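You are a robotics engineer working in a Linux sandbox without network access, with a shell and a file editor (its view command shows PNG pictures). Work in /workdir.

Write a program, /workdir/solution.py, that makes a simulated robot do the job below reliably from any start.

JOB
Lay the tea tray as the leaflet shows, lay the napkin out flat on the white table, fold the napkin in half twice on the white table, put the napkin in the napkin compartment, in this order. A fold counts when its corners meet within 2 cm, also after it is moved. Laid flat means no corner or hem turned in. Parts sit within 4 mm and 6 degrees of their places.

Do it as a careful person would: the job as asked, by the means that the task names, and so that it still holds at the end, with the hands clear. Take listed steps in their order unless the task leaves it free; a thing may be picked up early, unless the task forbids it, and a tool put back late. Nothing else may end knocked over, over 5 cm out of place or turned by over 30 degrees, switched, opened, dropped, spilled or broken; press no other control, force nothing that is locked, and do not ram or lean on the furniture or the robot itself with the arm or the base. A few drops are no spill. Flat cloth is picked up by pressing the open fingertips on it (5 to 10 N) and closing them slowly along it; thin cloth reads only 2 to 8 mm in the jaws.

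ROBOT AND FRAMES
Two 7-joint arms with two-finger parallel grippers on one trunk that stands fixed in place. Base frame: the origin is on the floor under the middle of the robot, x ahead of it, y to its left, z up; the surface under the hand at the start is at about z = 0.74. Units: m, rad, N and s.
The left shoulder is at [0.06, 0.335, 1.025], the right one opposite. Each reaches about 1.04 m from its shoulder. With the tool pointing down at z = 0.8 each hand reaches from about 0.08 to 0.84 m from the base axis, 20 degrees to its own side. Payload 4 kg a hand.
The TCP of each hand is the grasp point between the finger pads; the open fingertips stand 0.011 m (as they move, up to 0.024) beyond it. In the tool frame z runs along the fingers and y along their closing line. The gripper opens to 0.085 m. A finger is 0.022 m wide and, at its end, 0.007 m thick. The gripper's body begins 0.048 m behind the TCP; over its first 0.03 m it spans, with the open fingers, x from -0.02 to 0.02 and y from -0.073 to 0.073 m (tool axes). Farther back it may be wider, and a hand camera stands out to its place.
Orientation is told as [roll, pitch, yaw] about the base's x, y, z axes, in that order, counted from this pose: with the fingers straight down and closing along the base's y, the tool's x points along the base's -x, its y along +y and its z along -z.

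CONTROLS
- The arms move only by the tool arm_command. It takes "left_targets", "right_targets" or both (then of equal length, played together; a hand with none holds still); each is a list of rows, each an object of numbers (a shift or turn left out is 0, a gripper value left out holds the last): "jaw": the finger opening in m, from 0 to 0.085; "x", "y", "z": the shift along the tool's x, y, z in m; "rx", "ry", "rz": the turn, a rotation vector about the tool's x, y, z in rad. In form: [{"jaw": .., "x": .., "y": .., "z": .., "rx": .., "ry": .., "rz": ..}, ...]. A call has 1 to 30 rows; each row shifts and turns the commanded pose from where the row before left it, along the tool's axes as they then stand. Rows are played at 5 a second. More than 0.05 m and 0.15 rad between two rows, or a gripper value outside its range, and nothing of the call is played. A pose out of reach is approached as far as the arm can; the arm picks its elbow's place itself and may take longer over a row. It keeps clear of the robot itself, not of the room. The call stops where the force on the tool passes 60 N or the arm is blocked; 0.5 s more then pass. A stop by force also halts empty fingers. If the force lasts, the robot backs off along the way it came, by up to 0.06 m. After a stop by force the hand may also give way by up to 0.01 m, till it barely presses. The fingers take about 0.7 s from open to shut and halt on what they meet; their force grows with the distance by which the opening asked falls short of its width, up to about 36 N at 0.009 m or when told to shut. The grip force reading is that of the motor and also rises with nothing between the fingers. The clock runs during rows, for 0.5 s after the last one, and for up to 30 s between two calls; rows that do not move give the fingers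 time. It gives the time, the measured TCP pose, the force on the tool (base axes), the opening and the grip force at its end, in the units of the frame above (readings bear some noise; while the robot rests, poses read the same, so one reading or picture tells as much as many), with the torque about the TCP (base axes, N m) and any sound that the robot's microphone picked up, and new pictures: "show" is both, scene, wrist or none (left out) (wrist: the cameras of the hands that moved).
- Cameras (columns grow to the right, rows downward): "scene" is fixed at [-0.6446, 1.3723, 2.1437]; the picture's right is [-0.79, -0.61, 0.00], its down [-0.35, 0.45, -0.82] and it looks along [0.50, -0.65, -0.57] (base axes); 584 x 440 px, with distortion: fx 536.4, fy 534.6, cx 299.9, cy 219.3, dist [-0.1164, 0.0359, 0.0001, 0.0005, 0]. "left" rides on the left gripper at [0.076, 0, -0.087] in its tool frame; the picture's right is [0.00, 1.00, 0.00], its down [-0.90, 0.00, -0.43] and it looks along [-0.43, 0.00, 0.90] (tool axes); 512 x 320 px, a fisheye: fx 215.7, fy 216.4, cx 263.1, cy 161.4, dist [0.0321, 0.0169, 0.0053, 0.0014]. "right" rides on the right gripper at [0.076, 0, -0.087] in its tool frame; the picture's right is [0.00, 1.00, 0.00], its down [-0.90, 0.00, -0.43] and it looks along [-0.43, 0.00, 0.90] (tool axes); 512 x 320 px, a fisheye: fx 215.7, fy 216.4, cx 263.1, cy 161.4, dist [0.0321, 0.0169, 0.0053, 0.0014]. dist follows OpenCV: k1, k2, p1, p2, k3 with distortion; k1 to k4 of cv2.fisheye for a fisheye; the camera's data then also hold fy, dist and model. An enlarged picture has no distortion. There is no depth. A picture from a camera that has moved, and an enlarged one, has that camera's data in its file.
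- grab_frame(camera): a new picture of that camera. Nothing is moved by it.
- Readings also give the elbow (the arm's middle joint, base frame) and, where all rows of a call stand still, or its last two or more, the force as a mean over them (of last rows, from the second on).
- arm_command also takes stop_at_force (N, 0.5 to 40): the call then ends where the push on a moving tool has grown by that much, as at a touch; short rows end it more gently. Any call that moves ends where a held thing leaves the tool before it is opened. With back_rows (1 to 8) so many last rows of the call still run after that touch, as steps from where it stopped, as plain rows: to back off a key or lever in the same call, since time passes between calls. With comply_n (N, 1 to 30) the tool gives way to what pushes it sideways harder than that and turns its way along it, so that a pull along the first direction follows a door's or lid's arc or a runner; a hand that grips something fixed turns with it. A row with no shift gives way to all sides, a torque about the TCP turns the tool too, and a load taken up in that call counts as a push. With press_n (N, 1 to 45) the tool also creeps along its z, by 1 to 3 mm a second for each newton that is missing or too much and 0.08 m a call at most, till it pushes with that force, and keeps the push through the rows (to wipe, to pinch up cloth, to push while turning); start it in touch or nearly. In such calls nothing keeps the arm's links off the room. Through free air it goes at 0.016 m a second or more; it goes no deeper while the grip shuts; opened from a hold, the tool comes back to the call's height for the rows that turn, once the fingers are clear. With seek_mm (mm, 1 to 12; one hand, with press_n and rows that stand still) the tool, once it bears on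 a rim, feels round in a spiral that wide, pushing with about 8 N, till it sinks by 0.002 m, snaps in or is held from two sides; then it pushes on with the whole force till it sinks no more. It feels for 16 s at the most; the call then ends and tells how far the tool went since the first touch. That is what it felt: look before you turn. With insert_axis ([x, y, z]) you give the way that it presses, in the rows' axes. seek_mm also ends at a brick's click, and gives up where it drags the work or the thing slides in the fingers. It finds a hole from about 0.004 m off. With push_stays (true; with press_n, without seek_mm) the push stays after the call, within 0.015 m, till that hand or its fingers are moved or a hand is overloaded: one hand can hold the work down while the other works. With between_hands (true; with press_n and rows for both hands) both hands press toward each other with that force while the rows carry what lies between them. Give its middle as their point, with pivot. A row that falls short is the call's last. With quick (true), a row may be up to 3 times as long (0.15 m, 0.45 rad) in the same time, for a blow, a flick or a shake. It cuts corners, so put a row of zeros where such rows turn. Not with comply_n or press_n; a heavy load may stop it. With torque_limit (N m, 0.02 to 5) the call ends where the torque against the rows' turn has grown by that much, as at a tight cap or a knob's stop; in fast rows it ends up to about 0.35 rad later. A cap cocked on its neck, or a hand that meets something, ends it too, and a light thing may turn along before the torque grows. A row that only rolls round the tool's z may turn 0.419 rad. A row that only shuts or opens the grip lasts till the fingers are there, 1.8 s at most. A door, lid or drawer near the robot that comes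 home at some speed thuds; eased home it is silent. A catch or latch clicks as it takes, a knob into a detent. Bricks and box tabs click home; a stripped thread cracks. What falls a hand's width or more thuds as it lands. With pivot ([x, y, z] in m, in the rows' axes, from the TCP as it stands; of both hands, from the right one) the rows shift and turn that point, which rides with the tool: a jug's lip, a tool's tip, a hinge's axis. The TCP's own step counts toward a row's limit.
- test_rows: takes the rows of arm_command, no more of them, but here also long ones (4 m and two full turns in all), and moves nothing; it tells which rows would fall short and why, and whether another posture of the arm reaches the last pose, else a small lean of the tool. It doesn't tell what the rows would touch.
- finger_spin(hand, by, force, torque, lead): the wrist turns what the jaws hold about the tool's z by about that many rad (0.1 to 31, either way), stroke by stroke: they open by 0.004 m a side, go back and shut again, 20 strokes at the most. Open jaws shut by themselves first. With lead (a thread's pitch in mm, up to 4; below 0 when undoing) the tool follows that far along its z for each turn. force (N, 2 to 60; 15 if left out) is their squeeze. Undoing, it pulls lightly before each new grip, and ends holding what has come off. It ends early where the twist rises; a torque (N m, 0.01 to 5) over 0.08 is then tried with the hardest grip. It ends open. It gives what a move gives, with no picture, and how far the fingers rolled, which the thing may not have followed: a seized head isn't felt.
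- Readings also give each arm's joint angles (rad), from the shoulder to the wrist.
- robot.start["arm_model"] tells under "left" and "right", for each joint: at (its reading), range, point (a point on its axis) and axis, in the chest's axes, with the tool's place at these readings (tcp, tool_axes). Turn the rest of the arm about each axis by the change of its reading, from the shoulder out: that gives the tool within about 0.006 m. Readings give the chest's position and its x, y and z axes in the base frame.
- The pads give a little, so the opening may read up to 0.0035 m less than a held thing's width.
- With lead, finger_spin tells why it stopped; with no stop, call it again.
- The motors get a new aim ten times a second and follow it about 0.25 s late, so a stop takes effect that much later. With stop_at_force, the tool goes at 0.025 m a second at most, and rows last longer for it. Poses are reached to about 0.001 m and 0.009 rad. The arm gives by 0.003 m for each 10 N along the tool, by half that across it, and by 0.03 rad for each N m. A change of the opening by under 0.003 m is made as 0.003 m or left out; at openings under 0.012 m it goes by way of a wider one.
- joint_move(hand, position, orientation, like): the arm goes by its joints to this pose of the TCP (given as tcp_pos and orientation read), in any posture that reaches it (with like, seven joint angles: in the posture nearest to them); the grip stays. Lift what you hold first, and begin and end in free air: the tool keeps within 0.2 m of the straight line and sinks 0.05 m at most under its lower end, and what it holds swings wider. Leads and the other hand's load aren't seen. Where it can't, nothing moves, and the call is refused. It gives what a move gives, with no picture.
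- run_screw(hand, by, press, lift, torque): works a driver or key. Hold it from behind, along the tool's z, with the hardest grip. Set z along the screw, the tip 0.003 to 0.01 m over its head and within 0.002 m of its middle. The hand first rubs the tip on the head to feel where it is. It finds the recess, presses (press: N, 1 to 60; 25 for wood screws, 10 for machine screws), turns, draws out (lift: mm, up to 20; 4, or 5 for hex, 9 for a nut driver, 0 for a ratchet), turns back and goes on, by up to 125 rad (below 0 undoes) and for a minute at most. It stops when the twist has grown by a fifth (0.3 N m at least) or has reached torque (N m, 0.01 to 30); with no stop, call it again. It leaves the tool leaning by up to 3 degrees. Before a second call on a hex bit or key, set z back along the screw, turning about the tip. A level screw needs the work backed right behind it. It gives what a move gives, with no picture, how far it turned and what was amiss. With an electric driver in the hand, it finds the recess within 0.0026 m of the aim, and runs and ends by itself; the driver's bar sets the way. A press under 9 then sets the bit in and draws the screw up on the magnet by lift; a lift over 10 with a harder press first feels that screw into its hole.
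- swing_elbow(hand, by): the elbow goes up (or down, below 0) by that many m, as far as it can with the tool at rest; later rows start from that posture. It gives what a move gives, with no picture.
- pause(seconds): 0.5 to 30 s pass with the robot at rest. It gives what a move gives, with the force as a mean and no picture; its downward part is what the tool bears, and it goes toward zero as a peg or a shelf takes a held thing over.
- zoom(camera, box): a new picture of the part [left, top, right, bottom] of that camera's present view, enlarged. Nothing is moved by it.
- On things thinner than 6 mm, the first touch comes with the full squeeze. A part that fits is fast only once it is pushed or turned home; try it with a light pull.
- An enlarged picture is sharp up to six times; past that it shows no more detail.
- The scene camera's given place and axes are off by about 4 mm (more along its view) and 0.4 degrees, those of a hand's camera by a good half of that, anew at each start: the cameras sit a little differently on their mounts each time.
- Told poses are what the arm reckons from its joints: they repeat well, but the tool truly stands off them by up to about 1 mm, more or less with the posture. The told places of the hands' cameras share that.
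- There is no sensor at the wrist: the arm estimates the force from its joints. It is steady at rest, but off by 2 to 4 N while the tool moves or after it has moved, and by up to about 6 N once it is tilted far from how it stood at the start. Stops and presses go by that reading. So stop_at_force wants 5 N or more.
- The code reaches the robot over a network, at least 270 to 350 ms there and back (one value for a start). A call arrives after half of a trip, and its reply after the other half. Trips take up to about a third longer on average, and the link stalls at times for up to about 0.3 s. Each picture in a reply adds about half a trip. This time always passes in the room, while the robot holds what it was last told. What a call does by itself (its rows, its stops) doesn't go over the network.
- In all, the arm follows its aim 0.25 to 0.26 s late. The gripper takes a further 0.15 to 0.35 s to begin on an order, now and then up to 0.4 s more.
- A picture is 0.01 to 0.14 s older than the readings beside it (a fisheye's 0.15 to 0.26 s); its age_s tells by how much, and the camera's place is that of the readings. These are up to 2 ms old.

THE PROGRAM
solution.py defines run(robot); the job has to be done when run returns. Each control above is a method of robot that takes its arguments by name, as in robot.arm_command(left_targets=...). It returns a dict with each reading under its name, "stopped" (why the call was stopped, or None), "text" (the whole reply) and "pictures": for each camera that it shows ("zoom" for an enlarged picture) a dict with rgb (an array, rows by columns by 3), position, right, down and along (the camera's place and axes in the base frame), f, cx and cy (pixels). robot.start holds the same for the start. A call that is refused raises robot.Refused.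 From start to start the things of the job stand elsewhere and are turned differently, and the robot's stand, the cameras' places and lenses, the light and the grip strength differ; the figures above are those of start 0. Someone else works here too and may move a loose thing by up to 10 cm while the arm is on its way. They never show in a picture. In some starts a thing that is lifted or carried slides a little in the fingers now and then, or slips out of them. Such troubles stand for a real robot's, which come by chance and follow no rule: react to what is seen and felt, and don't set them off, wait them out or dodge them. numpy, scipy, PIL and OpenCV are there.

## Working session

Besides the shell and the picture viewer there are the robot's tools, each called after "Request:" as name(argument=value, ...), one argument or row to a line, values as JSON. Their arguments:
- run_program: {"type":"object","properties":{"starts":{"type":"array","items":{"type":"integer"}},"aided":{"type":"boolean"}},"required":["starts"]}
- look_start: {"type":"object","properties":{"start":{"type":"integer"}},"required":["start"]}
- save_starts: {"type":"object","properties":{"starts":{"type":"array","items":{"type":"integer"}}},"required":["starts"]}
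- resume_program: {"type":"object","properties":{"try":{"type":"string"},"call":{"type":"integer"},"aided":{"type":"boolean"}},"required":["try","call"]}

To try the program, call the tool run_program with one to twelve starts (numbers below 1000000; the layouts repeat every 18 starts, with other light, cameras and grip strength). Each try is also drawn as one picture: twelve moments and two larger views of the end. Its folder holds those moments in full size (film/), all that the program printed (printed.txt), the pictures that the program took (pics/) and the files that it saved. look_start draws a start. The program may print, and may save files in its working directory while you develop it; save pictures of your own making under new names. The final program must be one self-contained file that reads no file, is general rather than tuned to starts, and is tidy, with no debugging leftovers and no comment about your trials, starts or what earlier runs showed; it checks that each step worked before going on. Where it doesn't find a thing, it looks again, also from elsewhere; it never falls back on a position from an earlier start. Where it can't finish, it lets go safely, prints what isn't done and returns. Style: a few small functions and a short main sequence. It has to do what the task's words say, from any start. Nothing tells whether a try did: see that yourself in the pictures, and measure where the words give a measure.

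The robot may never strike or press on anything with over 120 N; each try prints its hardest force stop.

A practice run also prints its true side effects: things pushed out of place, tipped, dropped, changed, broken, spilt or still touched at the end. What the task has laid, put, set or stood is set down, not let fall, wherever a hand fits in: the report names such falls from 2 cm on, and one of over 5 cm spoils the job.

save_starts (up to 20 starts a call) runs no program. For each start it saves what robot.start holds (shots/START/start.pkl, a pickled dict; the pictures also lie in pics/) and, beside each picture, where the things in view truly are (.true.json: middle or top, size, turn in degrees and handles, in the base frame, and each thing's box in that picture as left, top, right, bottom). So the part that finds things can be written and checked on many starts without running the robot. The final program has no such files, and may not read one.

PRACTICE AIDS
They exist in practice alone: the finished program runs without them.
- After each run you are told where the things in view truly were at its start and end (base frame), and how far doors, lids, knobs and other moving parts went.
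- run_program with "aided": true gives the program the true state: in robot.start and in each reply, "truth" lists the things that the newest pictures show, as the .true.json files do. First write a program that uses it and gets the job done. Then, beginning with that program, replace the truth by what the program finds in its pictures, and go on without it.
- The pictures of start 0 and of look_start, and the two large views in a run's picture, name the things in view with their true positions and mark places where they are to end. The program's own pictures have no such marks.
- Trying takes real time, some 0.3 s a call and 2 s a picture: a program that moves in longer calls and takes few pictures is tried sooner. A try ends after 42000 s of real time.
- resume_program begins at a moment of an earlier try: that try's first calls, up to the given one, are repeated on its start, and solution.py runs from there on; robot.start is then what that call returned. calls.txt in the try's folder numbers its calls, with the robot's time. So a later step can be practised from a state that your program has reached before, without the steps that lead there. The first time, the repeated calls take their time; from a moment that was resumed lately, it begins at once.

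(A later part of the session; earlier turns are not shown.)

View /workdir/tmp/a.png

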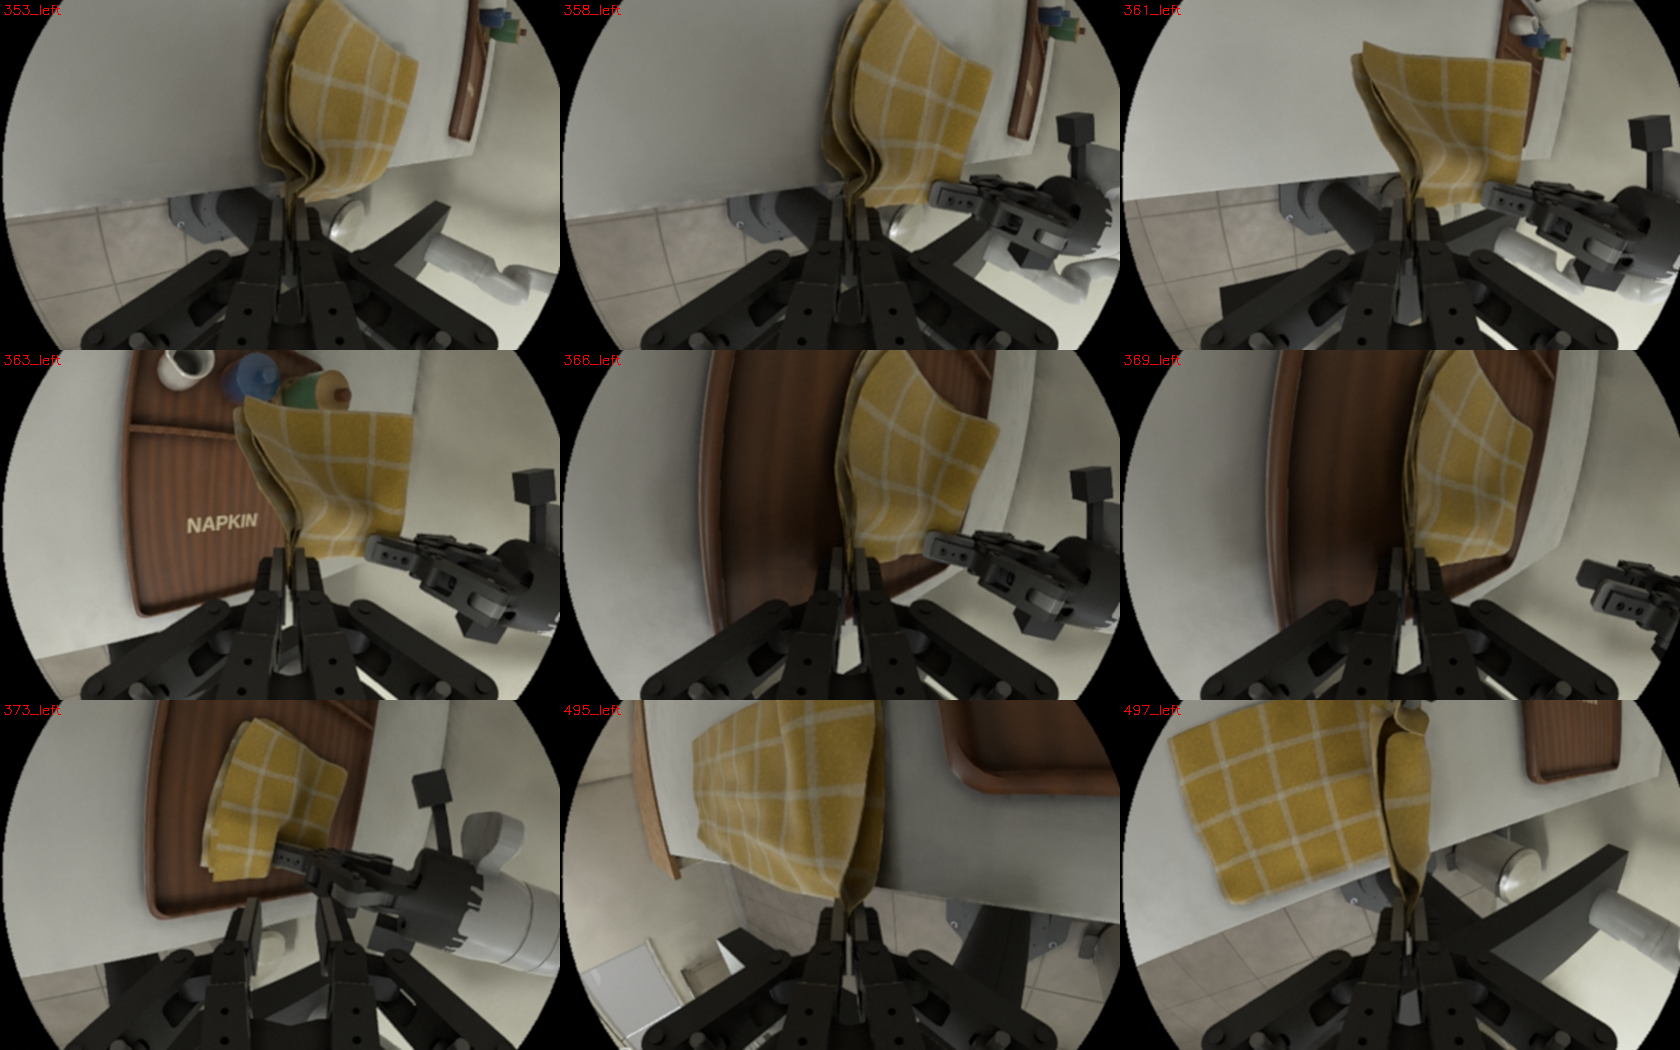

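```bash
cd /workdir && wc -l src/*.py && cat mk.sh && cat src/core.py
```

```text
   178 src/base.py
    76 src/base0.py
   445 src/cloth.py
   368 src/core.py
   131 src/dev.py
    29 src/e1.py
    18 src/e10.py
    17 src/e11.py
    17 src/e12.py
    13 src/e13.py
     9 src/e14.py
    20 src/e15.py
    13 src/e16.py
    20 src/e17.py
    29 src/e2.py
    24 src/e3.py
    28 src/e4.py
    38 src/e5.py
    27 src/e6.py
    18 src/e7.py
    19 src/e8.py
    13 src/e9.py
    12 src/f1.py
    26 src/f2.py
    30 src/f3.py
    22 src/f4.py
    28 src/f5.py
    16 src/f6.py
   169 src/fold.py
    38 src/g1.py
    14 src/g2.py
    11 src/g3.py
    27 src/g4.py
    12 src/g5.py
    17 src/h1.py
   136 src/hooks.py
    39 src/k1.py
    36 src/k2.py
    17 src/m1.py
    40 src/m2.py
    25 src/m3.py
    17 src/m4.py
    15 src/m5.py
    28 src/m6.py
    27 src/m7.py
    45 src/main.py
    23 src/s1.py
    24 src/t1.py
   302 src/tray.py
     7 src/ys.py
  2753 total
#!/bin/bash
cd /workdir; rm -rf tmp/var; mkdir -p tmp/var; chmod 777 tmp/var
cat $(for f in core "$@"; do echo src/$f.py; done) > solution.py; python3 -m py_compile solution.py; date
from collections import namedtuple
from itertools import permutations

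import cv2
import numpy as np
from scipy.optimize import least_squares
from scipy.spatial.transform import Rotation

HANDS = ("left", "right")
SIDE = {"left": 1, "right": -1}
SHOULDER = {h: np.array([0.06, 0.335 * SIDE[h], 1.025]) for h in HANDS}
WRIST = 0.31                  # from the TCP to the wrist centre
NEAR, REACH = 0.27, 0.715     # from the shoulder to the wrist centre
TIPS = 0.024                  # from the TCP to the shut fingertips
CAMERA = np.array([0.076, 0, -0.087])
DOWN = np.diag([-1.0, 1.0, -1.0])
POSTURE = [0.1, 0.1, 0.0, 1.5, 0.0, 1.5, 1.5]
TABLE_Z = 0.74
X, Y = np.eye(2)

# Balls (x, y, z, radius in tool axes) that stand for the hand, its camera and the wrist.
HAND_BALLS = np.array([
    [0, 0.02, -0.005, 0.02], [0, -0.02, -0.005, 0.02], [0, 0.04, -0.06, 0.027], [0, -0.04, -0.06, 0.027],
    [0, 0, -0.11, 0.045], [0, 0, -0.18, 0.048], [0, 0, -0.25, 0.05], [0, 0, -0.31, 0.065],
    [0.076, 0, -0.095, 0.028], [0.06, 0.025, -0.17, 0.03], [0.06, -0.025, -0.17, 0.03], [-0.05, 0, -0.11, 0.025]])

# tilt is a level vector: the way the fingers lean, as long as the angle.
Pose = namedtuple("Pose", "p yaw tilt jaw", defaults=(np.zeros(2), None))


class Setback(Exception):
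    """A step did not work; the caller looks again and starts it anew."""


class OutOfReach(Setback):
    """No hand pose was found for a step; nothing has moved."""


# ---------------------------------------------------------------- geometry

def norm(v):
    return np.linalg.norm(v, axis=-1)


def unit(v):
    return np.asarray(v, float) / (norm(v) + 1e-12)


def heading(v):
    return float(np.arctan2(v[1], v[0]))


def toward(angle):
    return np.array([np.cos(angle), np.sin(angle)])


def turned(v, angle):
    return norm(v) * toward(heading(v) + angle)


def wrap(a, middle=0.0, period=2 * np.pi):
    return (a - middle + period / 2) % period - period / 2 + middle


def at(xy, z):
    return np.array([xy[0], xy[1], z])


def shifted(pose, xy=(0, 0), dz=0.0):
    return pose._replace(p=pose.p + at(xy, dz))


def raised(pose, dz):
    return shifted(pose, dz=dz)


def axes(pose):
    lean = Rotation.from_rotvec([pose.tilt[1], -pose.tilt[0], 0.0])
    return (lean * Rotation.from_euler("z", pose.yaw)).as_matrix() @ DOWN


def posed(p, R, yaw):
    """The pose with these axes, its yaw counted near a given one."""
    pose = Pose(p, 0.0, unit(R[:2, 2]) * np.arctan2(norm(R[:2, 2]), -R[2, 2]))
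    return pose._replace(yaw=wrap(-heading((axes(pose).T @ R)[:, 0]), yaw))


def fingertips(pose):
    return pose.p + TIPS * axes(pose)[:, 2]


def leaned(pose, lean):
    """The pose turned about its shut fingertips, so that the fingers lean that much more."""
    R = Rotation.from_rotvec([lean[1], -lean[0], 0.0]).as_matrix() @ axes(pose)
    return posed(fingertips(pose) - TIPS * R[:, 2], R, pose.yaw)._replace(jaw=pose.jaw)


def opened(pose, jaw):
    """The pose with the fingers opened; if one of them lies lower, it stays where it is."""
    R = axes(pose)
    return pose._replace(p=pose.p + R[:, 1] * np.clip(2 * R[2, 1], -1, 1) * jaw / 2 + R[:, 2] * 1.5 * jaw ** 2, jaw=jaw)


def arm_span(hand, pose):
    """From the shoulder to the wrist centre."""
    return pose.p - WRIST * axes(pose)[:, 2] - SHOULDER[hand]


def mid_yaw(hand, pose):
    """The yaw at which the wrist is in the middle of its range."""
    return heading(arm_span(hand, pose)) + np.pi * SIDE[hand]


def in_reach(hand, pose):
    """The pose, leaned as far as the arm needs to get there."""
    out = unit((pose.p - SHOULDER[hand])[:2])
    while norm(pose.tilt) < 1.3:
        span = norm(arm_span(hand, pose))
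        if NEAR <= span <= REACH:
            break
        pose = pose._replace(tilt=pose.tilt + 0.004 * np.sign(span - NEAR) * out)
    return pose


def blend(a, b, s):
    return Pose(*(u + s * (v - u) for u, v in zip(a[:3], b[:3])), b.jaw)


def fingertips_on(xy, z, yaw, pitch, jaw=0.0):
    """The pose that has the lowest edge of the fingertips at a height, the fingers pitched about their closing line."""
    pose = Pose(np.zeros(3), yaw, pitch * toward(yaw))
    return pose._replace(p=at(xy, z + 0.011 * abs(np.sin(pitch))) - (TIPS - 1.5 * jaw ** 2) * axes(pose)[:, 2])


def row_between(a, b):
    R = axes(a)
    step = (*(R.T @ (b.p - a.p)), *Rotation.from_matrix(R.T @ axes(b)).as_rotvec())
    row = dict(zip(("x", "y", "z", "rx", "ry", "rz"), map(float, step)))
    return row if b.jaw is None else {**row, "jaw": float(np.clip(b.jaw, 0, 0.085))}


def hand_balls(pose):
    return pose.p + HAND_BALLS[:, :3] @ axes(pose).T


def hand_gap(a, b):
    return (norm(hand_balls(a)[:, None] - hand_balls(b)) - HAND_BALLS[:, 3] - HAND_BALLS[:, 3, None]).min()


# ---------------------------------------------------------------- pictures

def project(pic, points):
    """The pixels at which a hand camera's picture shows these points."""
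    rays = (points - pic["position"]) @ np.array([pic["right"], pic["down"], pic["along"]]).T
    if pic.get("model") == "fisheye":
        r = norm(rays[..., :2]) + 1e-12
        t = np.arctan2(r, rays[..., 2])
        scale = t * (1 + sum(k * t ** (2 * i + 2) for i, k in enumerate(pic["dist"]))) / r
    else:
        scale = 1 / np.maximum(rays[..., 2], 1e-6)
    return rays[..., :2] * scale[..., None] * [pic["f"], pic.get("fy", pic["f"])] + [pic["cx"], pic["cy"]]


def remounted(pic, mount):
    """The picture, its camera shifted by mount[:3] and turned by mount[3:] in its own axes."""
    R = np.array([pic["right"], pic["down"], pic["along"]]).T
    new_axes = (R @ Rotation.from_rotvec(mount[3:]).as_matrix()).T
    return {**pic, "position": pic["position"] + R @ mount[:3], **dict(zip(("right", "down", "along"), new_axes))}


class Plan:
    """A picture redrawn as a map of a level plane: rows run along x, columns along y."""

    def __init__(self, pic, centre, half, z, res=0.001):
        steps = np.arange(-round(half / res), round(half / res) + 1) * res
        self.res = res
        self.xy = np.stack(np.meshgrid(centre[0] + steps, centre[1] + steps, indexing="ij"), -1)
        pixels = project(pic, np.dstack([self.xy, np.full(self.xy.shape[:2], z)]))
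        self.rgb = cv2.remap(pic["rgb"], pixels.astype(np.float32), None, cv2.INTER_LINEAR).astype(np.float32)

    def colours(self):
        """The map's colours as parts of the white table's."""
        rgb = cv2.GaussianBlur(self.rgb, (0, 0), 0.7)
        grey = rgb[(rgb.min(2) > 0.72 * rgb.max(2)) & (rgb.sum(2) > 150)]
        return rgb / (np.median(grey, 0) if len(grey) else 255.0)


class Shape:
    """The outline of the largest patch that a mask marks in a map."""

    def __init__(self, plan, mask, name):
        mask = cv2.morphologyEx(mask.astype(np.uint8), cv2.MORPH_OPEN, np.ones((3, 3), np.uint8))
        mask = cv2.morphologyEx(mask, cv2.MORPH_CLOSE, cv2.getStructuringElement(cv2.MORPH_ELLIPSE, (13, 13)))
        contour = max(cv2.findContours(mask, cv2.RETR_EXTERNAL, cv2.CHAIN_APPROX_NONE)[0], key=cv2.contourArea, default=None)
        if contour is None or cv2.contourArea(contour) * plan.res ** 2 < 0.002:
            raise Setback(f"the {name} is not in view")
        self.inside = plan.xy[cv2.drawContours(0 * mask, [contour], -1, 1, -1) > 0]
        self.outline = plan.xy[contour[:, 0, 1], contour[:, 0, 0]]
        self.centre = self.inside.mean(0)
        self.cell = plan.res ** 2
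        self.area = len(self.inside) * self.cell

    def corners(self):
        """Where the lines along the four sides meet, in order round the shape."""
        corners = cv2.boxPoints(cv2.minAreaRect(self.outline.astype(np.float32))).astype(float)
        for _ in range(2):
            lines = []
            for a, b in zip(corners, np.roll(corners, -1, 0)):
                way = unit(b - a)
                across = np.array([-way[1], way[0]])
                s, t = (self.outline - a) @ way, (self.outline - a) @ across
                on_side = (abs(t) < 0.03) & (s > 0.02) & (s < norm(b - a) - 0.02)
                slope, shift = np.polyfit(s[on_side], t[on_side], 1) if on_side.sum() > 20 else (0, 0)
                lines.append((across - slope * way, (across - slope * way) @ a + shift))
            corners = np.array([np.linalg.solve([m[0], n[0]], [m[1], n[1]]) for m, n in zip(lines[-1:] + lines, lines)])
        return corners

    def sides(self):
        return norm(self.corners() - np.roll(self.corners(), 1, 0))

    def farthest(self, way):
        return self.outline[np.argmax(self.outline @ way)]

    def misfit(self, side):
        """How far the outline is from a square with this side: at its corners, along its sides and in its size."""
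        corners = self.corners()
        return (max(norm(self.outline - c).min() for c in corners),
                max(abs(cv2.pointPolygonTest(corners.astype(np.float32), tuple(p), True)) for p in self.outline[::5]),
                abs(self.sides() - side).max())

    def middle_line(self, way):
        """The middles of the two opposite sides that lie most nearly along way from each other, the leading one first."""
        corners = self.corners()
        middles = (corners + np.roll(corners, 1, 0)) / 2
        k = np.argmax([unit(m - corners.mean(0)) @ way for m in middles])
        return middles[k], middles[k - 2]


# ---------------------------------------------------------------- the robot

class Rig:
    """Moves the hands through poses and takes their pictures."""

    def __init__(self, robot):
        self.robot = robot
        self.last = robot.start
        self.mount = {h: np.zeros(6) for h in HANDS}

    def pose(self, hand):
        R = Rotation.from_euler("xyz", self.last[hand + "_orientation"]).as_matrix() @ DOWN
        pose = posed(np.array(self.last[hand + "_tcp_pos"], float), R, 0.0)
        return pose._replace(yaw=wrap(pose.yaw, mid_yaw(hand, pose) - SIDE[hand] * self.last[hand + "_joint angles"][6]))

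    def width(self, hand):
        return self.last[hand + "_gripper_width"]

    def settle(self, leeway=0.0):
        """Bring the arms into their usual posture, elbows up and wrists unwound, unless they are that near it."""
        for hand in ("right", "left"):
            s = SIDE[hand]
            if abs(np.array(self.last[hand + "_joint angles"]) - POSTURE)[1:6].max() >= leeway:
                try:
                    self.last = self.robot.joint_move(hand=hand, position=[0.41, 0.30 * s, 1.10], orientation=[0.0, 0.0, s * np.pi / 2], like=POSTURE)
                except self.robot.Refused as refusal:
                    print("Settling the arms:", refusal)

    def tuck_elbow(self):
        """Bring the right elbow up if it has swung out toward the wall."""
        elbow = self.last["right_elbow"] - SHOULDER["right"]
        outward = unit(np.cross(arm_span("right", self.pose("right")), [0, 0, 1]))
        if elbow[1] < -0.05 and elbow @ outward > 0.07:
            try:
                self.last = self.robot.swing_elbow(hand="right", by=0.15)
            except self.robot.Refused as refusal:
                print("Raising the elbow:", refusal)

    def rows(self, ways, step):
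        """Rows that take the hands through their ways of poses, in step with each other."""
        now = {h: self.pose(h) for h in ways}
        rows = {h: [] for h in ways}
        for goals in zip(*ways.values()):
            goals = {h: in_reach(h, g) for h, g in zip(ways, goals)}
            count = int(max(norm(g.p - now[h].p) / step for h, g in goals.items())) + 1
            while True:
                stops = {h: [now[h]] + [in_reach(h, blend(now[h], g, (k + 1) / count)) for k in range(count)] for h, g in goals.items()}
                new = {h: [row_between(a, b) for a, b in zip(s, s[1:])] for h, s in stops.items()}
                turn = max(max(norm([r["rx"], r["ry"], r["rz"]]) for n in new.values() for r in n),
                           max(abs(g.yaw - now[h].yaw) / count for h, g in goals.items()))
                if turn < 0.145 or count > 90:
                    break
                count = max(count + 1, int(count * turn / 0.145))
            for h in ways:
                rows[h] += new[h]
            now = goals
        return rows

    def play(self, rows, **options):
        """Play rows; tells why they were stopped, if they were."""
        for i in range(0, max(map(len, rows.values())), 30):
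            if "right" in rows:
                self.tuck_elbow()
            try:
                self.last = self.robot.arm_command(**{h + "_targets": r[i:i + 30] for h, r in rows.items()}, **options)
            except self.robot.Refused as refusal:
                return str(refusal)
            if self.last["stopped"]:
                break
        return self.last["stopped"]

    def attempt(self, ways, step=0.047, **options):
        return self.play(self.rows(ways, step), **options)

    def move(self, ways, step=0.047):
        """Go all the way, or raise a Setback."""
        stopped = self.attempt(ways, step)
        if stopped:
            raise Setback(stopped)
        for hand, way in ways.items():
            if norm(self.pose(hand).p - way[-1].p) > 0.02:
                raise Setback(f"the {hand} hand did not get to its place")

    def go(self, hand, *way, step=0.047):
        self.move({hand: way}, step)

    def look(self, hand, centre, half):
        """An enlarged picture of what lies within half of a point."""
        pose = self.pose(hand)
        R = axes(pose)
        lens = dict(position=pose.p + R @ CAMERA, right=R[:, 1], down=R @ [-0.902, 0, -0.431], along=R @ [-0.431, 0, 0.902],
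                    f=215.7, cx=263.1, cy=161.4, model="fisheye", dist=[0.0321, 0.0169, 0.0053, 0.0014])
        pixels = project(lens, centre + half * np.array([at(toward(a), 0) for a in np.arange(16) * np.pi / 8]))
        box = np.clip([*pixels.min(0), *pixels.max(0)], 0, [512, 320, 512, 320])
        if min(box[2:] - box[:2]) < 20:
            raise Setback(f"the {hand} camera looks the wrong way")
        reply = self.robot.zoom(camera=hand, box=[int(b) for b in box])
        return remounted(reply["pictures"]["zoom"], self.mount[hand])

    def calibrate(self, hand, centre, half, shape):
        """Work out how the camera sits on the hand from three views of a thing with four corners; tells these, the near right one first."""
        pictures, seen = [], []
        for quarters, height in ((3, 0.34), (2, 0.42), (1, 0.34)):
            self.go(hand, viewpoint(hand, centre, height, SIDE[hand] * quarters * np.pi / 2))
            self.mount[hand] = np.zeros(6)
            pictures.append(self.look(hand, centre, half))
            corners = shape(Plan(pictures[-1], centre, half, centre[2])).corners()
            seen.append(corners[np.argsort([wrap(heading(c - centre[:2])) for c in corners])])

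        def pixels(pic, corners):
            return project(pic, np.c_[corners.reshape(4, 2), np.full(4, centre[2])]).ravel()

        def errors(v):
            return np.concatenate([150 * v[:6]] + [pixels(remounted(p, v[:6]), v[6:]) - pixels(p, c) for p, c in zip(pictures, seen)])

        best = least_squares(errors, np.r_[np.zeros(6), seen[1].ravel()], loss="soft_l1").x
        self.mount[hand] = best[:6]
        return best[6:].reshape(4, 2)


def viewpoint(hand, xy, height, yaw=None):
    """The pose that holds the camera over a point, with the open fingers as far out of the way as the arm's reach allows."""
    out = unit(xy[:2] - SHOULDER[hand][:2])
    yaw = heading(out) + np.pi * SIDE[hand] if yaw is None else yaw
    for lean in np.arange(0, 1.0, 0.02):
        pose = Pose(np.zeros(3), yaw, lean * out - 0.17 * toward(yaw), 0.085)
        pose = pose._replace(p=at(xy, TABLE_Z + height) - axes(pose) @ CAMERA)
        if norm(arm_span(hand, pose)) < REACH:
            break
    return pose
```

```bash
cd /workdir && cat src/cloth.py
```

```text
# ---------------------------------------------------------------- seeing the napkin

NAPKIN = 0.274                # the length of a hem
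STRIPE = 0.0048               # the width of the check's white stripes

Tip = namedtuple("Tip", "xy inward angle")
Hem = namedtuple("Hem", "left right inward")
Corner = namedtuple("Corner", "xy inward gap")


class Cloth(Shape):
    """The napkin's outline in a map of the table."""

    def __init__(self, plan):
        r, g, b = plan.colours().transpose(2, 0, 1)
        super().__init__(plan, (b < 0.83 * r) & (g - b > 0.58 * (r - b)) & (g - b < 0.9 * (r - b)) & (r > 0.25), "napkin")
        self.plan, self.whiteness = plan, b / (r + 1e-6)
        self.share = self.area / NAPKIN ** 2

    def tip_at(self, xy, radius=0.03):
        near = self.inside[norm(self.inside - xy) < radius]
        return Tip(xy, unit(near.mean(0) - xy), 2 * len(near) * self.cell / radius ** 2)

    def tips(self):
        """The outline's outer bends, the sharpest first."""
        hull = cv2.convexHull(self.outline.astype(np.float32))[:, 0].astype(float)
        tips = []
        for tip in sorted(map(self.tip_at, hull), key=lambda t: t.angle):
            if all(norm(tip.xy - t.xy) > (0.04 if t.angle < 1.8 else 0.02) for t in tips):
                tips.append(tip)
        return tips

    def tip_far_from(self, xy):
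        return self.tip_at(self.outline[np.argmax(norm(self.outline - xy))])

    def hems(self):
        """Pairs of tips that may have a hem between them, each with how unlike a whole hem they look."""
        hems = []
        for a, b in permutations([t for t in self.tips() if 0.6 < t.angle < 2.6], 2):
            along, length = unit(a.xy - b.xy), norm(a.xy - b.xy)
            inward = np.array([along[1], -along[0]])
            inward *= np.sign((self.centre - a.xy) @ inward)
            beyond = -((self.outline - a.xy) @ inward).min()
            if 0.2 < length < 0.31 and beyond < 0.025 and -0.5 < heading(along) < 2.4 and b.xy[1] < max(0.3, a.xy[1] - 0.1):
                hems.append((abs(a.angle - 1.57) + abs(b.angle - 1.57) + abs(length - NAPKIN) / 0.04 + beyond / 0.03, Hem(a.xy, b.xy, inward)))
        return hems

    def corner(self, xy, inward):
        """Where the hems meet near a point, and how far short of that the cloth ends."""
        sides = np.array([toward(heading(inward) + turn) for turn in (np.pi / 4, -np.pi / 4)])
        near = (self.outline[norm(self.outline - xy) < 0.06] - xy) @ sides.T
        hems = [near[(near[:, 1 - k] > 0.025) & (abs(near[:, k]) < 0.018), k] for k in (0, 1)]
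        meet = np.array([np.median(hem) if len(hem) > 4 else 0.0 for hem in hems])
        on_diagonal = (near - meet)[abs((near - meet) @ [1, -1]) < 0.0042]
        return Corner(xy + meet @ sides, inward, on_diagonal.sum(1).min(initial=0.06) / np.sqrt(2))

    def whiteness_at(self, points):
        cells = np.round((points - self.plan.xy[0, 0]) / self.plan.res).astype(int).clip(0, len(self.whiteness) - 1)
        return self.whiteness[cells[..., 0], cells[..., 1]]

    def middle_row(self, way, insets):
        """Two points on the thread that halves the napkin, just inside its edges and the one along way first.
        That thread runs beside the middle stripe, on the side of the hem that has a stripe of its own."""
        ends = self.middle_line(way)
        along = unit(ends[0] - ends[1])
        across = np.array([-along[1], along[0]])
        rim = self.outline[abs((self.outline - self.centre) @ along) < 0.05]
        side = max((1, -1), key=lambda s: np.median(self.whiteness_at(rim[s * (rim - self.centre) @ across > 0] - 0.003 * s * across)))
        offsets, points = np.linspace(-0.016, 0.016, 65), []
        for xy in (ends[0] - insets[0] * along, ends[1] + insets[1] * along):
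            patch = xy + offsets[:, None, None] * across + 1.25 * offsets[16:-16, None] * along
            profile = np.convolve(np.median(self.whiteness_at(patch), 1), np.hanning(15), "same")
            points.append(xy + (offsets[np.argmax(profile)] + side * STRIPE / 2) * across)
        return points

    def overhang(self, way):
        """For layers that run along way from a crease: how far the longest reaches past half a hem."""
        corners = self.corners()
        a, b = corners[np.argsort(corners @ way)[:2]]
        out = unit([(a - b)[1], (b - a)[0]])
        return abs((self.outline - a) @ out).max() - NAPKIN / 2

    def corner_near(self, xy, out):
        """The corner that points along out: between the outline's tip and where the two hems would meet."""
        sides = np.array([toward(heading(out) + turn) for turn in (np.pi / 4, -np.pi / 4)])
        near = self.outline[norm(self.outline - xy) < 0.045]
        if not len(near):
            raise Setback("a corner of the napkin is not where it was")
        tip = near[np.argmax(near @ out)]
        return (tip + (near[norm(near - tip) < 0.025] @ sides.T).max(0) @ sides) / 2


def table_edge(plan):
    """The x at which the white table begins in a map: the farthest line along which the colour changes."""
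    change = norm(np.median(np.gradient(cv2.GaussianBlur(plan.rgb, (0, 0), 1.5), axis=0), 1))
    last = np.flatnonzero(change >= min(5, 0.3 * change.max()))[-1]
    return plan.xy[np.argmax(change * (abs(np.arange(len(change)) - last) < 8)), 0, 0]


# ---------------------------------------------------------------- handling the napkin

ONE_LAYER, TWO_LAYERS = 0.0011, 0.0026   # the least that the jaws read on them
STILL = {"z": 1e-4}
SPREAD_TRIES = 36

# A place to touch: the heading of the closing line, the turn or the slide that is to follow, and how far the closing line may be off.
Spot = namedtuple("Spot", "xy closing turn slide leeway", defaults=(0.0, np.zeros(2), 0.3))


def tip_spot(tip, inward, deeper):
    """Where to pinch a tip so that both fingers press on it; it is to be turned until it points inward."""
    inset = np.clip(0.026 / np.tan(min(tip.angle, 2.5) / 2), 0.026, 0.04) + deeper
    return Spot(tip.xy + inset * tip.inward, heading(tip.inward) + np.pi / 2, wrap(heading(inward) - heading(tip.inward)))


def slope(length, last=0.012):
    """The way (how far before its end, how high) on which hanging cloth is drawn onto the table."""
    return [(length + 0.08, length + 0.017), (length + 0.012, length - 0.008), (0.052, last + 0.02), (0, last)]


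def comb(run, last=0.012):
    """The same from beyond the table's edge, which combs out what is turned under at the trailing hem."""
    return [(run - 0.08, 0.29), (run + 0.045, 0.29), (run + 0.045, 0.17), (run - 0.05, 0.11), (run - 0.15, 0.045), (0, last)]


class Hands:
    """The ways in which the two hands work on cloth."""

    def __init__(self, rig, tray):
        self.rig, self.tray = rig, tray
        self.tea_things = np.array([(*(tray + p.place), 0, 0, p.radius + 0.003, FLOOR_Z + p.seat + p.height) for p in PARTS])

    def parked(self, hand):
        return Pose(np.array([0.42, 0.58 if hand == "left" else self.tray[1] - 0.08, 1.0]), SIDE[hand] * np.pi, jaw=0.085)

    def clear(self):
        """Take the empty hands up and aside."""
        rig = self.rig
        rig.attempt({h: [raised(rig.pose(h), max(0, TABLE_Z + 0.17 - rig.pose(h).p[2])), self.parked(h)] for h in HANDS})
        rig.settle(0.9)

    def room(self, pose):
        """How far a hand keeps from the leaflet behind and from the things on the tray."""
        balls, radii = hand_balls(pose), HAND_BALLS[:, 3]
        leaflet = 0.82 * (self.tray[0] + 0.18 - balls[:, 0]) + 0.57 * (balls[:, 2] - TABLE_Z)
        return min((leaflet - radii).min(), clearance(np.c_[balls, radii], self.tea_things))

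    def grips(self, hand, spot, z, yaw=None):
        """The best poses in which a hand can touch a spot, each with a cost."""
        turns = [(wrap(spot.closing + np.pi / 2, 0, np.pi) + off * spot.leeway + k * np.pi, abs(off) * (spot.leeway > 0))
                 for off in np.linspace(-1, 1, 5 if spot.leeway else 1) for k in range(-2, 3)]
        grips = []
        for turn, off in turns if yaw is None else [(yaw, 0)]:
            for pitch in np.radians(np.arange(-40, 41, 4)):
                pose = fingertips_on(spot.xy, z, turn, pitch)
                twist = abs(turn - mid_yaw(hand, pose)), abs(turn + spot.turn - mid_yaw(hand, pose))
                if (twist[0] < 2.8 or yaw is not None) and all(NEAR < norm(arm_span(hand, p)) < REACH and self.room(p) > 0.005 for p in (pose, shifted(pose, spot.slide))):
                    grips.append((0.5 * abs(pitch) + pitch ** 2 + off + 0.03 * twist[0] + 3 * max(0, twist[1] - 2.5), pose))
        if not grips:
            raise OutOfReach(f"the napkin is out of the {hand} hand's reach")
        return sorted(grips, key=lambda g: g[0])[:50]

    def choose_grips(self, spots, z, holder=None, yaws=None):
        options = {h: self.grips(h, s, z, yaws and yaws[h]) for h, s in spots.items()}
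        if holder:
            options[holder] = [(0, self.rig.pose(holder))]
        if len(options) == 1:
            return {h: grips[0][1] for h, grips in options.items()}
        pairs = [(a[0] + b[0] + 40 * max(0, 0.02 - hand_gap(a[1], b[1])), a[1], b[1]) for a in options["left"] for b in options["right"]]
        best = dict(zip(HANDS, min(pairs, key=lambda p: p[0])[1:]))
        return {h: best[h] for h in spots}

    def touch(self, spots, z, jaw=0.0):
        """Bring the fingertips to just over the spots."""
        grips = {h: raised(g, -1.5 * jaw ** 2)._replace(jaw=jaw) for h, g in self.choose_grips(spots, z).items()}
        self.rig.move({h: [raised(g, 0.08), raised(g, 0.015), g] for h, g in grips.items()})
        return grips

    def lift_off(self, hands, height=0.08):
        self.rig.attempt({h: [raised(self.rig.pose(h), height)] for h in hands})

    def pinch(self, spots, jaw=0.036, press=7, holder=None):
        """Press the open fingertips on the spots and shut them slowly; tells the poses in which the hands are to carry."""
        rig = self.rig
        on_tray = any(all(abs(spot.xy - self.tray) < TRAY / 2) for spot in spots.values())
        grips = self.choose_grips(spots, (FLOOR_Z if on_tray else TABLE_Z) + 0.001, holder)
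        places = {**{h: rig.pose(h) for h in HANDS if h == holder}, **grips}
        span = places["left"].p - places["right"].p if len(places) == 2 else np.zeros(3)
        rows, ways = {}, {}
        for hand, grip in grips.items():
            R = axes(grip)
            touch = grip._replace(p=grip.p + R[:, 2] * 1.3 * jaw ** 2, jaw=jaw)
            aside = SIDE[hand] * unit(span)[:2]
            ways[hand] = [shifted(touch, 0.05 * aside, 0.13), raised(touch, 0.05), raised(touch, 0.012), raised(touch, 0.001)]
            give = -R[:2, 1] @ aside * jaw / 16
            rows[hand] = [STILL] * 6 + [{**STILL, "jaw": float(j), "y": float(give)} for j in np.linspace(jaw, 0, 9)[1:]] + [STILL] * 2
        try:
            rig.move(ways)
        except Setback as setback:
            raise OutOfReach(setback) from None
        if rig.play(rows, press_n=press):
            rig.play({h: [{**STILL, "jaw": float(j)} for j in np.linspace(rig.width(h), 0, 5)[1:]] + [STILL] * 2 for h in grips}, press_n=6)
        self.lift_off(grips, 0.03)
        return {h: Pose(rig.pose(h).p, wrap(spots[h].closing + np.pi / 2, grips[h].yaw, np.pi) + spots[h].turn) for h in grips}

    def press_open(self, hands, way, jaw, slide):
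        """Press the shut fingertips down and iron the cloth by opening them, while the hands slide along way."""
        rows = {}
        for hand in hands:
            along = float(axes(self.rig.pose(hand))[:2, 1] @ way)
            first = min(slide, jaw / 2)
            rows[hand] = ([STILL] * 5 + [{**STILL, "jaw": float(j), "y": along * first / 8} for j in np.linspace(0, jaw, 9)[1:]]
                          + [{**STILL, "y": along * (slide - first) / 4}] * 4)
        self.rig.play(rows, press_n=7.5)
        self.lift_off(hands)

    def check_hold(self, hands, least=ONE_LAYER):
        for hand in hands:
            if not least <= self.rig.width(hand) < 0.02:
                raise Setback(f"the {hand} hand has no proper hold of the napkin")

    def span(self):
        return norm(fingertips(self.rig.pose("left")) - fingertips(self.rig.pose("right")))

    def side_by_side(self, carry, x, y_right):
        """End poses for both hands in a line along y, as far apart as they are now."""
        ys = {"right": y_right, "left": y_right + self.span() - 0.002}
        return {h: pose._replace(p=np.array([x, ys[h], 0])) for h, pose in carry.items()}

    def stretch(self, span):
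        """Part the hands up to this span, or till the cloth is taut; tells by how much."""
        rig, before = self.rig, self.span()
        away = unit(rig.pose("left").p - rig.pose("right").p)[:2]
        if span > before + 0.005 and rig.attempt({"left": [shifted(rig.pose("left"), away * (span - before))]}, step=0.01, stop_at_force=5):
            rig.go("left", shifted(rig.pose("left"), -0.012 * away))
        self.check_hold(HANDS)
        return self.span() - before

    def hang(self, tops, lift):
        """Lift the cloth and take the hands to these poses; two keep their distance as they swing round."""
        starts = {h: raised(self.rig.pose(h), lift) for h in tops}
        ways = {h: [starts[h]] for h in tops}
        for s in (0.25, 0.5, 0.75) if len(tops) == 2 else ():
            poses = {h: blend(starts[h], tops[h], s) for h in HANDS}
            chord = (fingertips(poses["left"]) - fingertips(poses["right"]))[:2]
            for h in HANDS:
                ways[h].append(shifted(poses[h], SIDE[h] * unit(chord) * (self.span() - 0.002 - norm(chord)) / 2))
        self.rig.move({h: ways[h] + [tops[h]] for h in tops})
        self.check_hold(tops)

    def drape(self, ends, way, descent, span=None):
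        """Hang the cloth from the hands and draw it onto the table, so that it trails taut behind their end poses."""
        paths = {h: [end._replace(p=at(end.p[:2] - back * way, TABLE_Z + TIPS + up)) for back, up in descent] for h, end in ends.items()}
        self.hang({h: path[0] for h, path in paths.items()}, descent[0][1] * (0.36 if len(ends) == 2 else 0.95))
        if span:
            gain = self.stretch(span)
            paths["left"] = [shifted(pose, gain * Y) for pose in paths["left"]]
        self.rig.move({h: path[1:] for h, path in paths.items()}, step=0.03)

    def let_go(self, hands, way=(0, 0)):
        """Open the fingers and draw them off the cloth."""
        ways = {}
        for hand in hands:
            pose = opened(self.rig.pose(hand), 0.03)
            clear = pose._replace(p=pose.p - 0.035 * axes(pose)[:, 2] + at(0.008 * np.array(way), 0))
            ways[hand] = [pose, shifted(pose, 0.002 * np.array(way)), clear, raised(clear, 0.05)]
        self.rig.move(ways)


class Napkin(Hands):
    """Spreads the napkin, on the free table between the tray and the table's left end."""

    def __init__(self, rig, tray):
        super().__init__(rig, tray)
        self.clear()
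        self.edge = self.find_edge(tray + [-0.2, 0.5], 0.13)
        self.front, self.back = self.edge + 0.04, min(tray[0] + 0.15, 0.7)
        self.right = tray[1] + 0.18
        self.middle = np.array([self.back - NAPKIN / 2, self.right + NAPKIN / 2])
        self.last_hem = np.zeros(2)

    # ---- looking

    def find_edge(self, xy, half):
        self.rig.go("left", viewpoint("left", np.maximum(xy + 0.1 * X, [0.42, 0]), 0.4, np.pi))
        return table_edge(Plan(self.rig.look("left", at(xy, TABLE_Z), 1.45 * half), xy, half, TABLE_Z))

    def glance(self, hand, xy, half, z=TABLE_Z + 0.002):
        return Cloth(Plan(self.rig.look(hand, at(xy, z), half), xy, half * 1.1, z))

    def see(self, hand, xy, half, z=TABLE_Z + 0.002, aside=0.0):
        self.rig.go(hand, viewpoint(hand, xy + aside * Y, min(0.46, 0.1 + 1.4 * half), SIDE[hand] * np.pi))
        return self.glance(hand, xy, half, z)

    def find(self):
        """Find the whole napkin, with both hands empty."""
        self.clear()
        for xy in self.middle + np.array([[0, 0.05], [0, 0.3], [-0.05, -0.2]]):
            try:
                cloth = self.see("left", xy, 0.3)
                if self.edge - 0.02 < cloth.centre[0] and cloth.centre[1] < self.right + 0.58:
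                    return cloth if abs(cloth.outline - xy).max() < 0.29 else self.see("left", cloth.centre, 0.3)
            except Setback as setback:
                print("Looking for the napkin:", setback)
        raise Setback("the napkin was not found")

    def recover(self):
        """Lay down whatever the hands still hold, well inside the table."""
        rig = self.rig
        holding = [h for h in HANDS if ONE_LAYER <= rig.width(h) < 0.02]
        for hand in HANDS:
            if hand not in holding:
                rig.attempt({hand: [raised(rig.pose(hand), 0.002)._replace(jaw=max(0.04, rig.width(hand)))]})
                rig.attempt({hand: [raised(rig.pose(hand), max(0, TABLE_Z + 0.17 - rig.pose(hand).p[2])), self.parked(hand)]})
        if holding:
            poses = {h: rig.pose(h) for h in holding}
            shift = self.middle - np.mean([p.p[:2] for p in poses.values()], 0)
            rig.attempt({h: [raised(p, 0.04), shifted(p, shift, 0.04), shifted(p, shift + 0.05 * X, TABLE_Z + 0.04 - p.p[2])] for h, p in poses.items()})
            rig.attempt({h: [rig.pose(h)._replace(jaw=0.04), raised(rig.pose(h), 0.1)] for h in holding})

    # ---- spreading

    def take_tip(self, hand, look, inward, holder=None, depths=(0.0, 0.012, 0.024), most=0.02):
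        """Pinch the tip that look finds; after a miss, or a hold thicker than most, again and farther in."""
        for deeper in depths:
            carry = self.pinch({hand: tip_spot(look(), inward, deeper)}, holder=holder)
            if ONE_LAYER <= self.rig.width(hand) < most:
                return carry
            self.rig.go(hand, raised(self.rig.pose(hand), -0.02))
            self.let_go([hand])
        raise Setback(f"the {hand} hand could not take a corner")

    def untangle(self):
        """The tip that trails behind a hand is a corner, and behind a corner trails the opposite one. Laid down by
        these two the napkin is a triangle, whose apex shares a hem with either."""
        rig = self.rig
        end = np.array([np.clip(0.46, self.front + 0.09, self.back - 0.12), self.right + 0.4])

        def handiest():
            return min(self.find().tips(), key=lambda t: t.angle + t.xy @ (X - Y) + 20 * max(0, self.right - t.xy[1], self.front - t.xy[0], t.xy[0] - self.back))

        def trailing():
            return self.see("right", end - 0.26 * Y, 0.19).tip_far_from(end)

        def apex():
            return self.see("left", base + 0.1 * X, 0.2, aside=self.right + 0.24 - base[1]).tip_far_from(base - X)

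        for last in (False, False, True):
            self.drape({"left": self.take_tip("left", handiest, -Y)["left"]._replace(p=at(end, 0))}, Y, slope(0.35))
            if last or norm(trailing().xy - end) > 0.315:
                break
            self.let_go(["left"], Y)
        carry = {"left": rig.pose("left")._replace(tilt=np.zeros(2)), **self.take_tip("right", trailing, Y, "left")}
        ends = self.side_by_side(carry, max(self.front + 0.02, 0.35), self.right + 0.02)
        self.drape(ends, -X, slope(0.175), 0.325)
        self.let_go(["left"], -X)
        base = (ends["left"].p + ends["right"].p)[:2] / 2
        carry = {"right": carry["right"]._replace(yaw=carry["right"].yaw + np.pi / 4)}
        carry.update(self.take_tip("left", apex, -X - Y, "right", (0.012, 0.034, 0.05), TWO_LAYERS))
        self.drape(self.side_by_side(carry, self.back, self.right + 0.027), X, comb(self.back - self.edge), 0.22)
        self.let_go(HANDS, X)
        self.last_hem = -X

    def lay_by(self, hem):
        """Pinch both ends of a hem, lay the napkin out behind it the same side up, and iron the pinches open."""
        along = unit(hem.left - hem.right)
        across = np.array([along[1], -along[0]])
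        way, span = -np.sign(hem.inward @ across) * X, NAPKIN - 0.03
        x = self.back - 0.04 if way[0] > 0 else self.edge + 0.075
        carry = self.pinch({h: Spot(xy - 0.015 * SIDE[h] * along + 0.027 * hem.inward, heading(across), -heading(across)) for h, xy in zip(HANDS, hem)})
        self.last_hem = -way
        self.check_hold(HANDS)
        spots = {h: Spot(end.p[:2], 0.0, slide=0.025 * way) for h, end in self.side_by_side(carry, x, self.right + 0.015).items()}
        ends = self.choose_grips(spots, TABLE_Z + 0.001, yaws={h: carry[h].yaw for h in HANDS})
        self.drape(ends, way, comb(x - self.edge, 0.022) if way[0] > 0 else slope(0.23, 0.022), span)
        poses = {h: self.rig.pose(h) for h in HANDS}
        self.rig.move({h: [shifted(p, -0.004 * way, -0.009), shifted(p, -0.016 * way, ends[h].p[2] - p.p[2])] for h, p in poses.items()}, step=0.008)
        self.press_open(HANDS, way, 0.036, 0.038)

    def lay_by_best_hem(self, cloth, bent):
        """Lay the napkin out anew by the best hem in reach; tells whether there was one.
        The far hem and the right one let it be combed, which straightens bent corners if they trail."""
        def cost(flaw, hem):
            along = unit(hem.left - hem.right)
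            uncombed = hem.inward @ [along[1], -along[0]] > 0
            held = sum(min(norm(c.xy - hem.left), norm(c.xy - hem.right)) < 0.06 for c in bent)
            return flaw + 0.6 * held + (hem.inward @ self.last_hem > 0.7) + (cloth.share > 0.85) * uncombed * (0.9 + 0.2 * hem.inward[0])

        for _, hem in sorted(cloth.hems(), key=lambda h: cost(*h)):
            try:
                self.lay_by(hem)
                return True
            except OutOfReach:
                self.recover()
        return False

    def unbend(self, corner):
        """Take a corner that stands up by its faces, carry it inward and press its crease the other way."""
        rig, inward = self.rig, corner.inward
        hand, hinge = "left" if inward[1] < 0 else "right", corner.xy + max(corner.gap, 0.0095) * inward
        self.clear()
        grip = raised(self.touch({hand: Spot(hinge, heading(inward), slide=0.075 * inward, leeway=0)}, TABLE_Z + 0.003, 0.032)[hand], 0.0015)
        rig.go(hand, *[grip._replace(jaw=jaw) for jaw in (0.022, 0.014, 0.006, 0, 0, 0)])
        if rig.width(hand) >= ONE_LAYER:
            way = [shifted(grip, on * inward, up)._replace(jaw=None) for on, up in ((0.008, 0.018), (0.03, 0.028), (0.055, 0.018), (0.075, 0.003))]
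            rig.go(hand, *way, step=0.015)
            rig.play({hand: [STILL] * 6}, press_n=8)
            self.lift_off([hand], 0.02)
            rig.go(hand, *way[2::-1], step=0.015)
        rig.go(hand, rig.pose(hand)._replace(jaw=0.03), raised(rig.pose(hand), 0.002), raised(rig.pose(hand), 0.08))

    def bent_corners(self, cloth, limit):
        """Look at each corner from right above; tells those that end short by more than the limit."""
        points = sorted(cloth.corners(), key=lambda c: heading(c - cloth.centre))
        corners = [self.see("left", xy, 0.075).corner(xy, unit(np.mean(points, 0) - xy)) for xy in points]
        return [corner for corner in corners if corner.gap > limit]

    def spread(self):
        """Work on the napkin till it is seen to lie flat. Corners are unbent for as long as that helps; then it is laid out anew."""
        fruitless, lays_due, last_gaps = 0, 0, np.inf
        for count in range(SPREAD_TRIES):
            leeway = 0.0003 * max(0, count - SPREAD_TRIES / 2)
            try:
                cloth = self.find()
                bent = self.bent_corners(cloth, 0.0078 + leeway) if cloth.share > 0.88 else []
                if not bent and all(np.less(cloth.misfit(NAPKIN), np.array([0.012, 0.0095, 0.014]) + leeway)):
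                    return cloth
                gaps = sum(corner.gap for corner in bent)
                if gaps > last_gaps - 0.003:
                    lays_due = 2
                if bent and lays_due <= 0:
                    last_gaps = gaps
                    for corner in bent:
                        self.unbend(corner)
                    continue
                fruitless, lays_due, last_gaps = fruitless + (cloth.share < 0.85) + (cloth.share < 0.7), lays_due - 1, np.inf
                if fruitless > 5 or cloth.share < 0.48 or not self.lay_by_best_hem(cloth, bent):
                    fruitless = lays_due = 0
                    self.untangle()
            except Setback as setback:
                print("Spreading the napkin:", setback)
                self.recover()
        raise Setback("the napkin would not lie flat")
```

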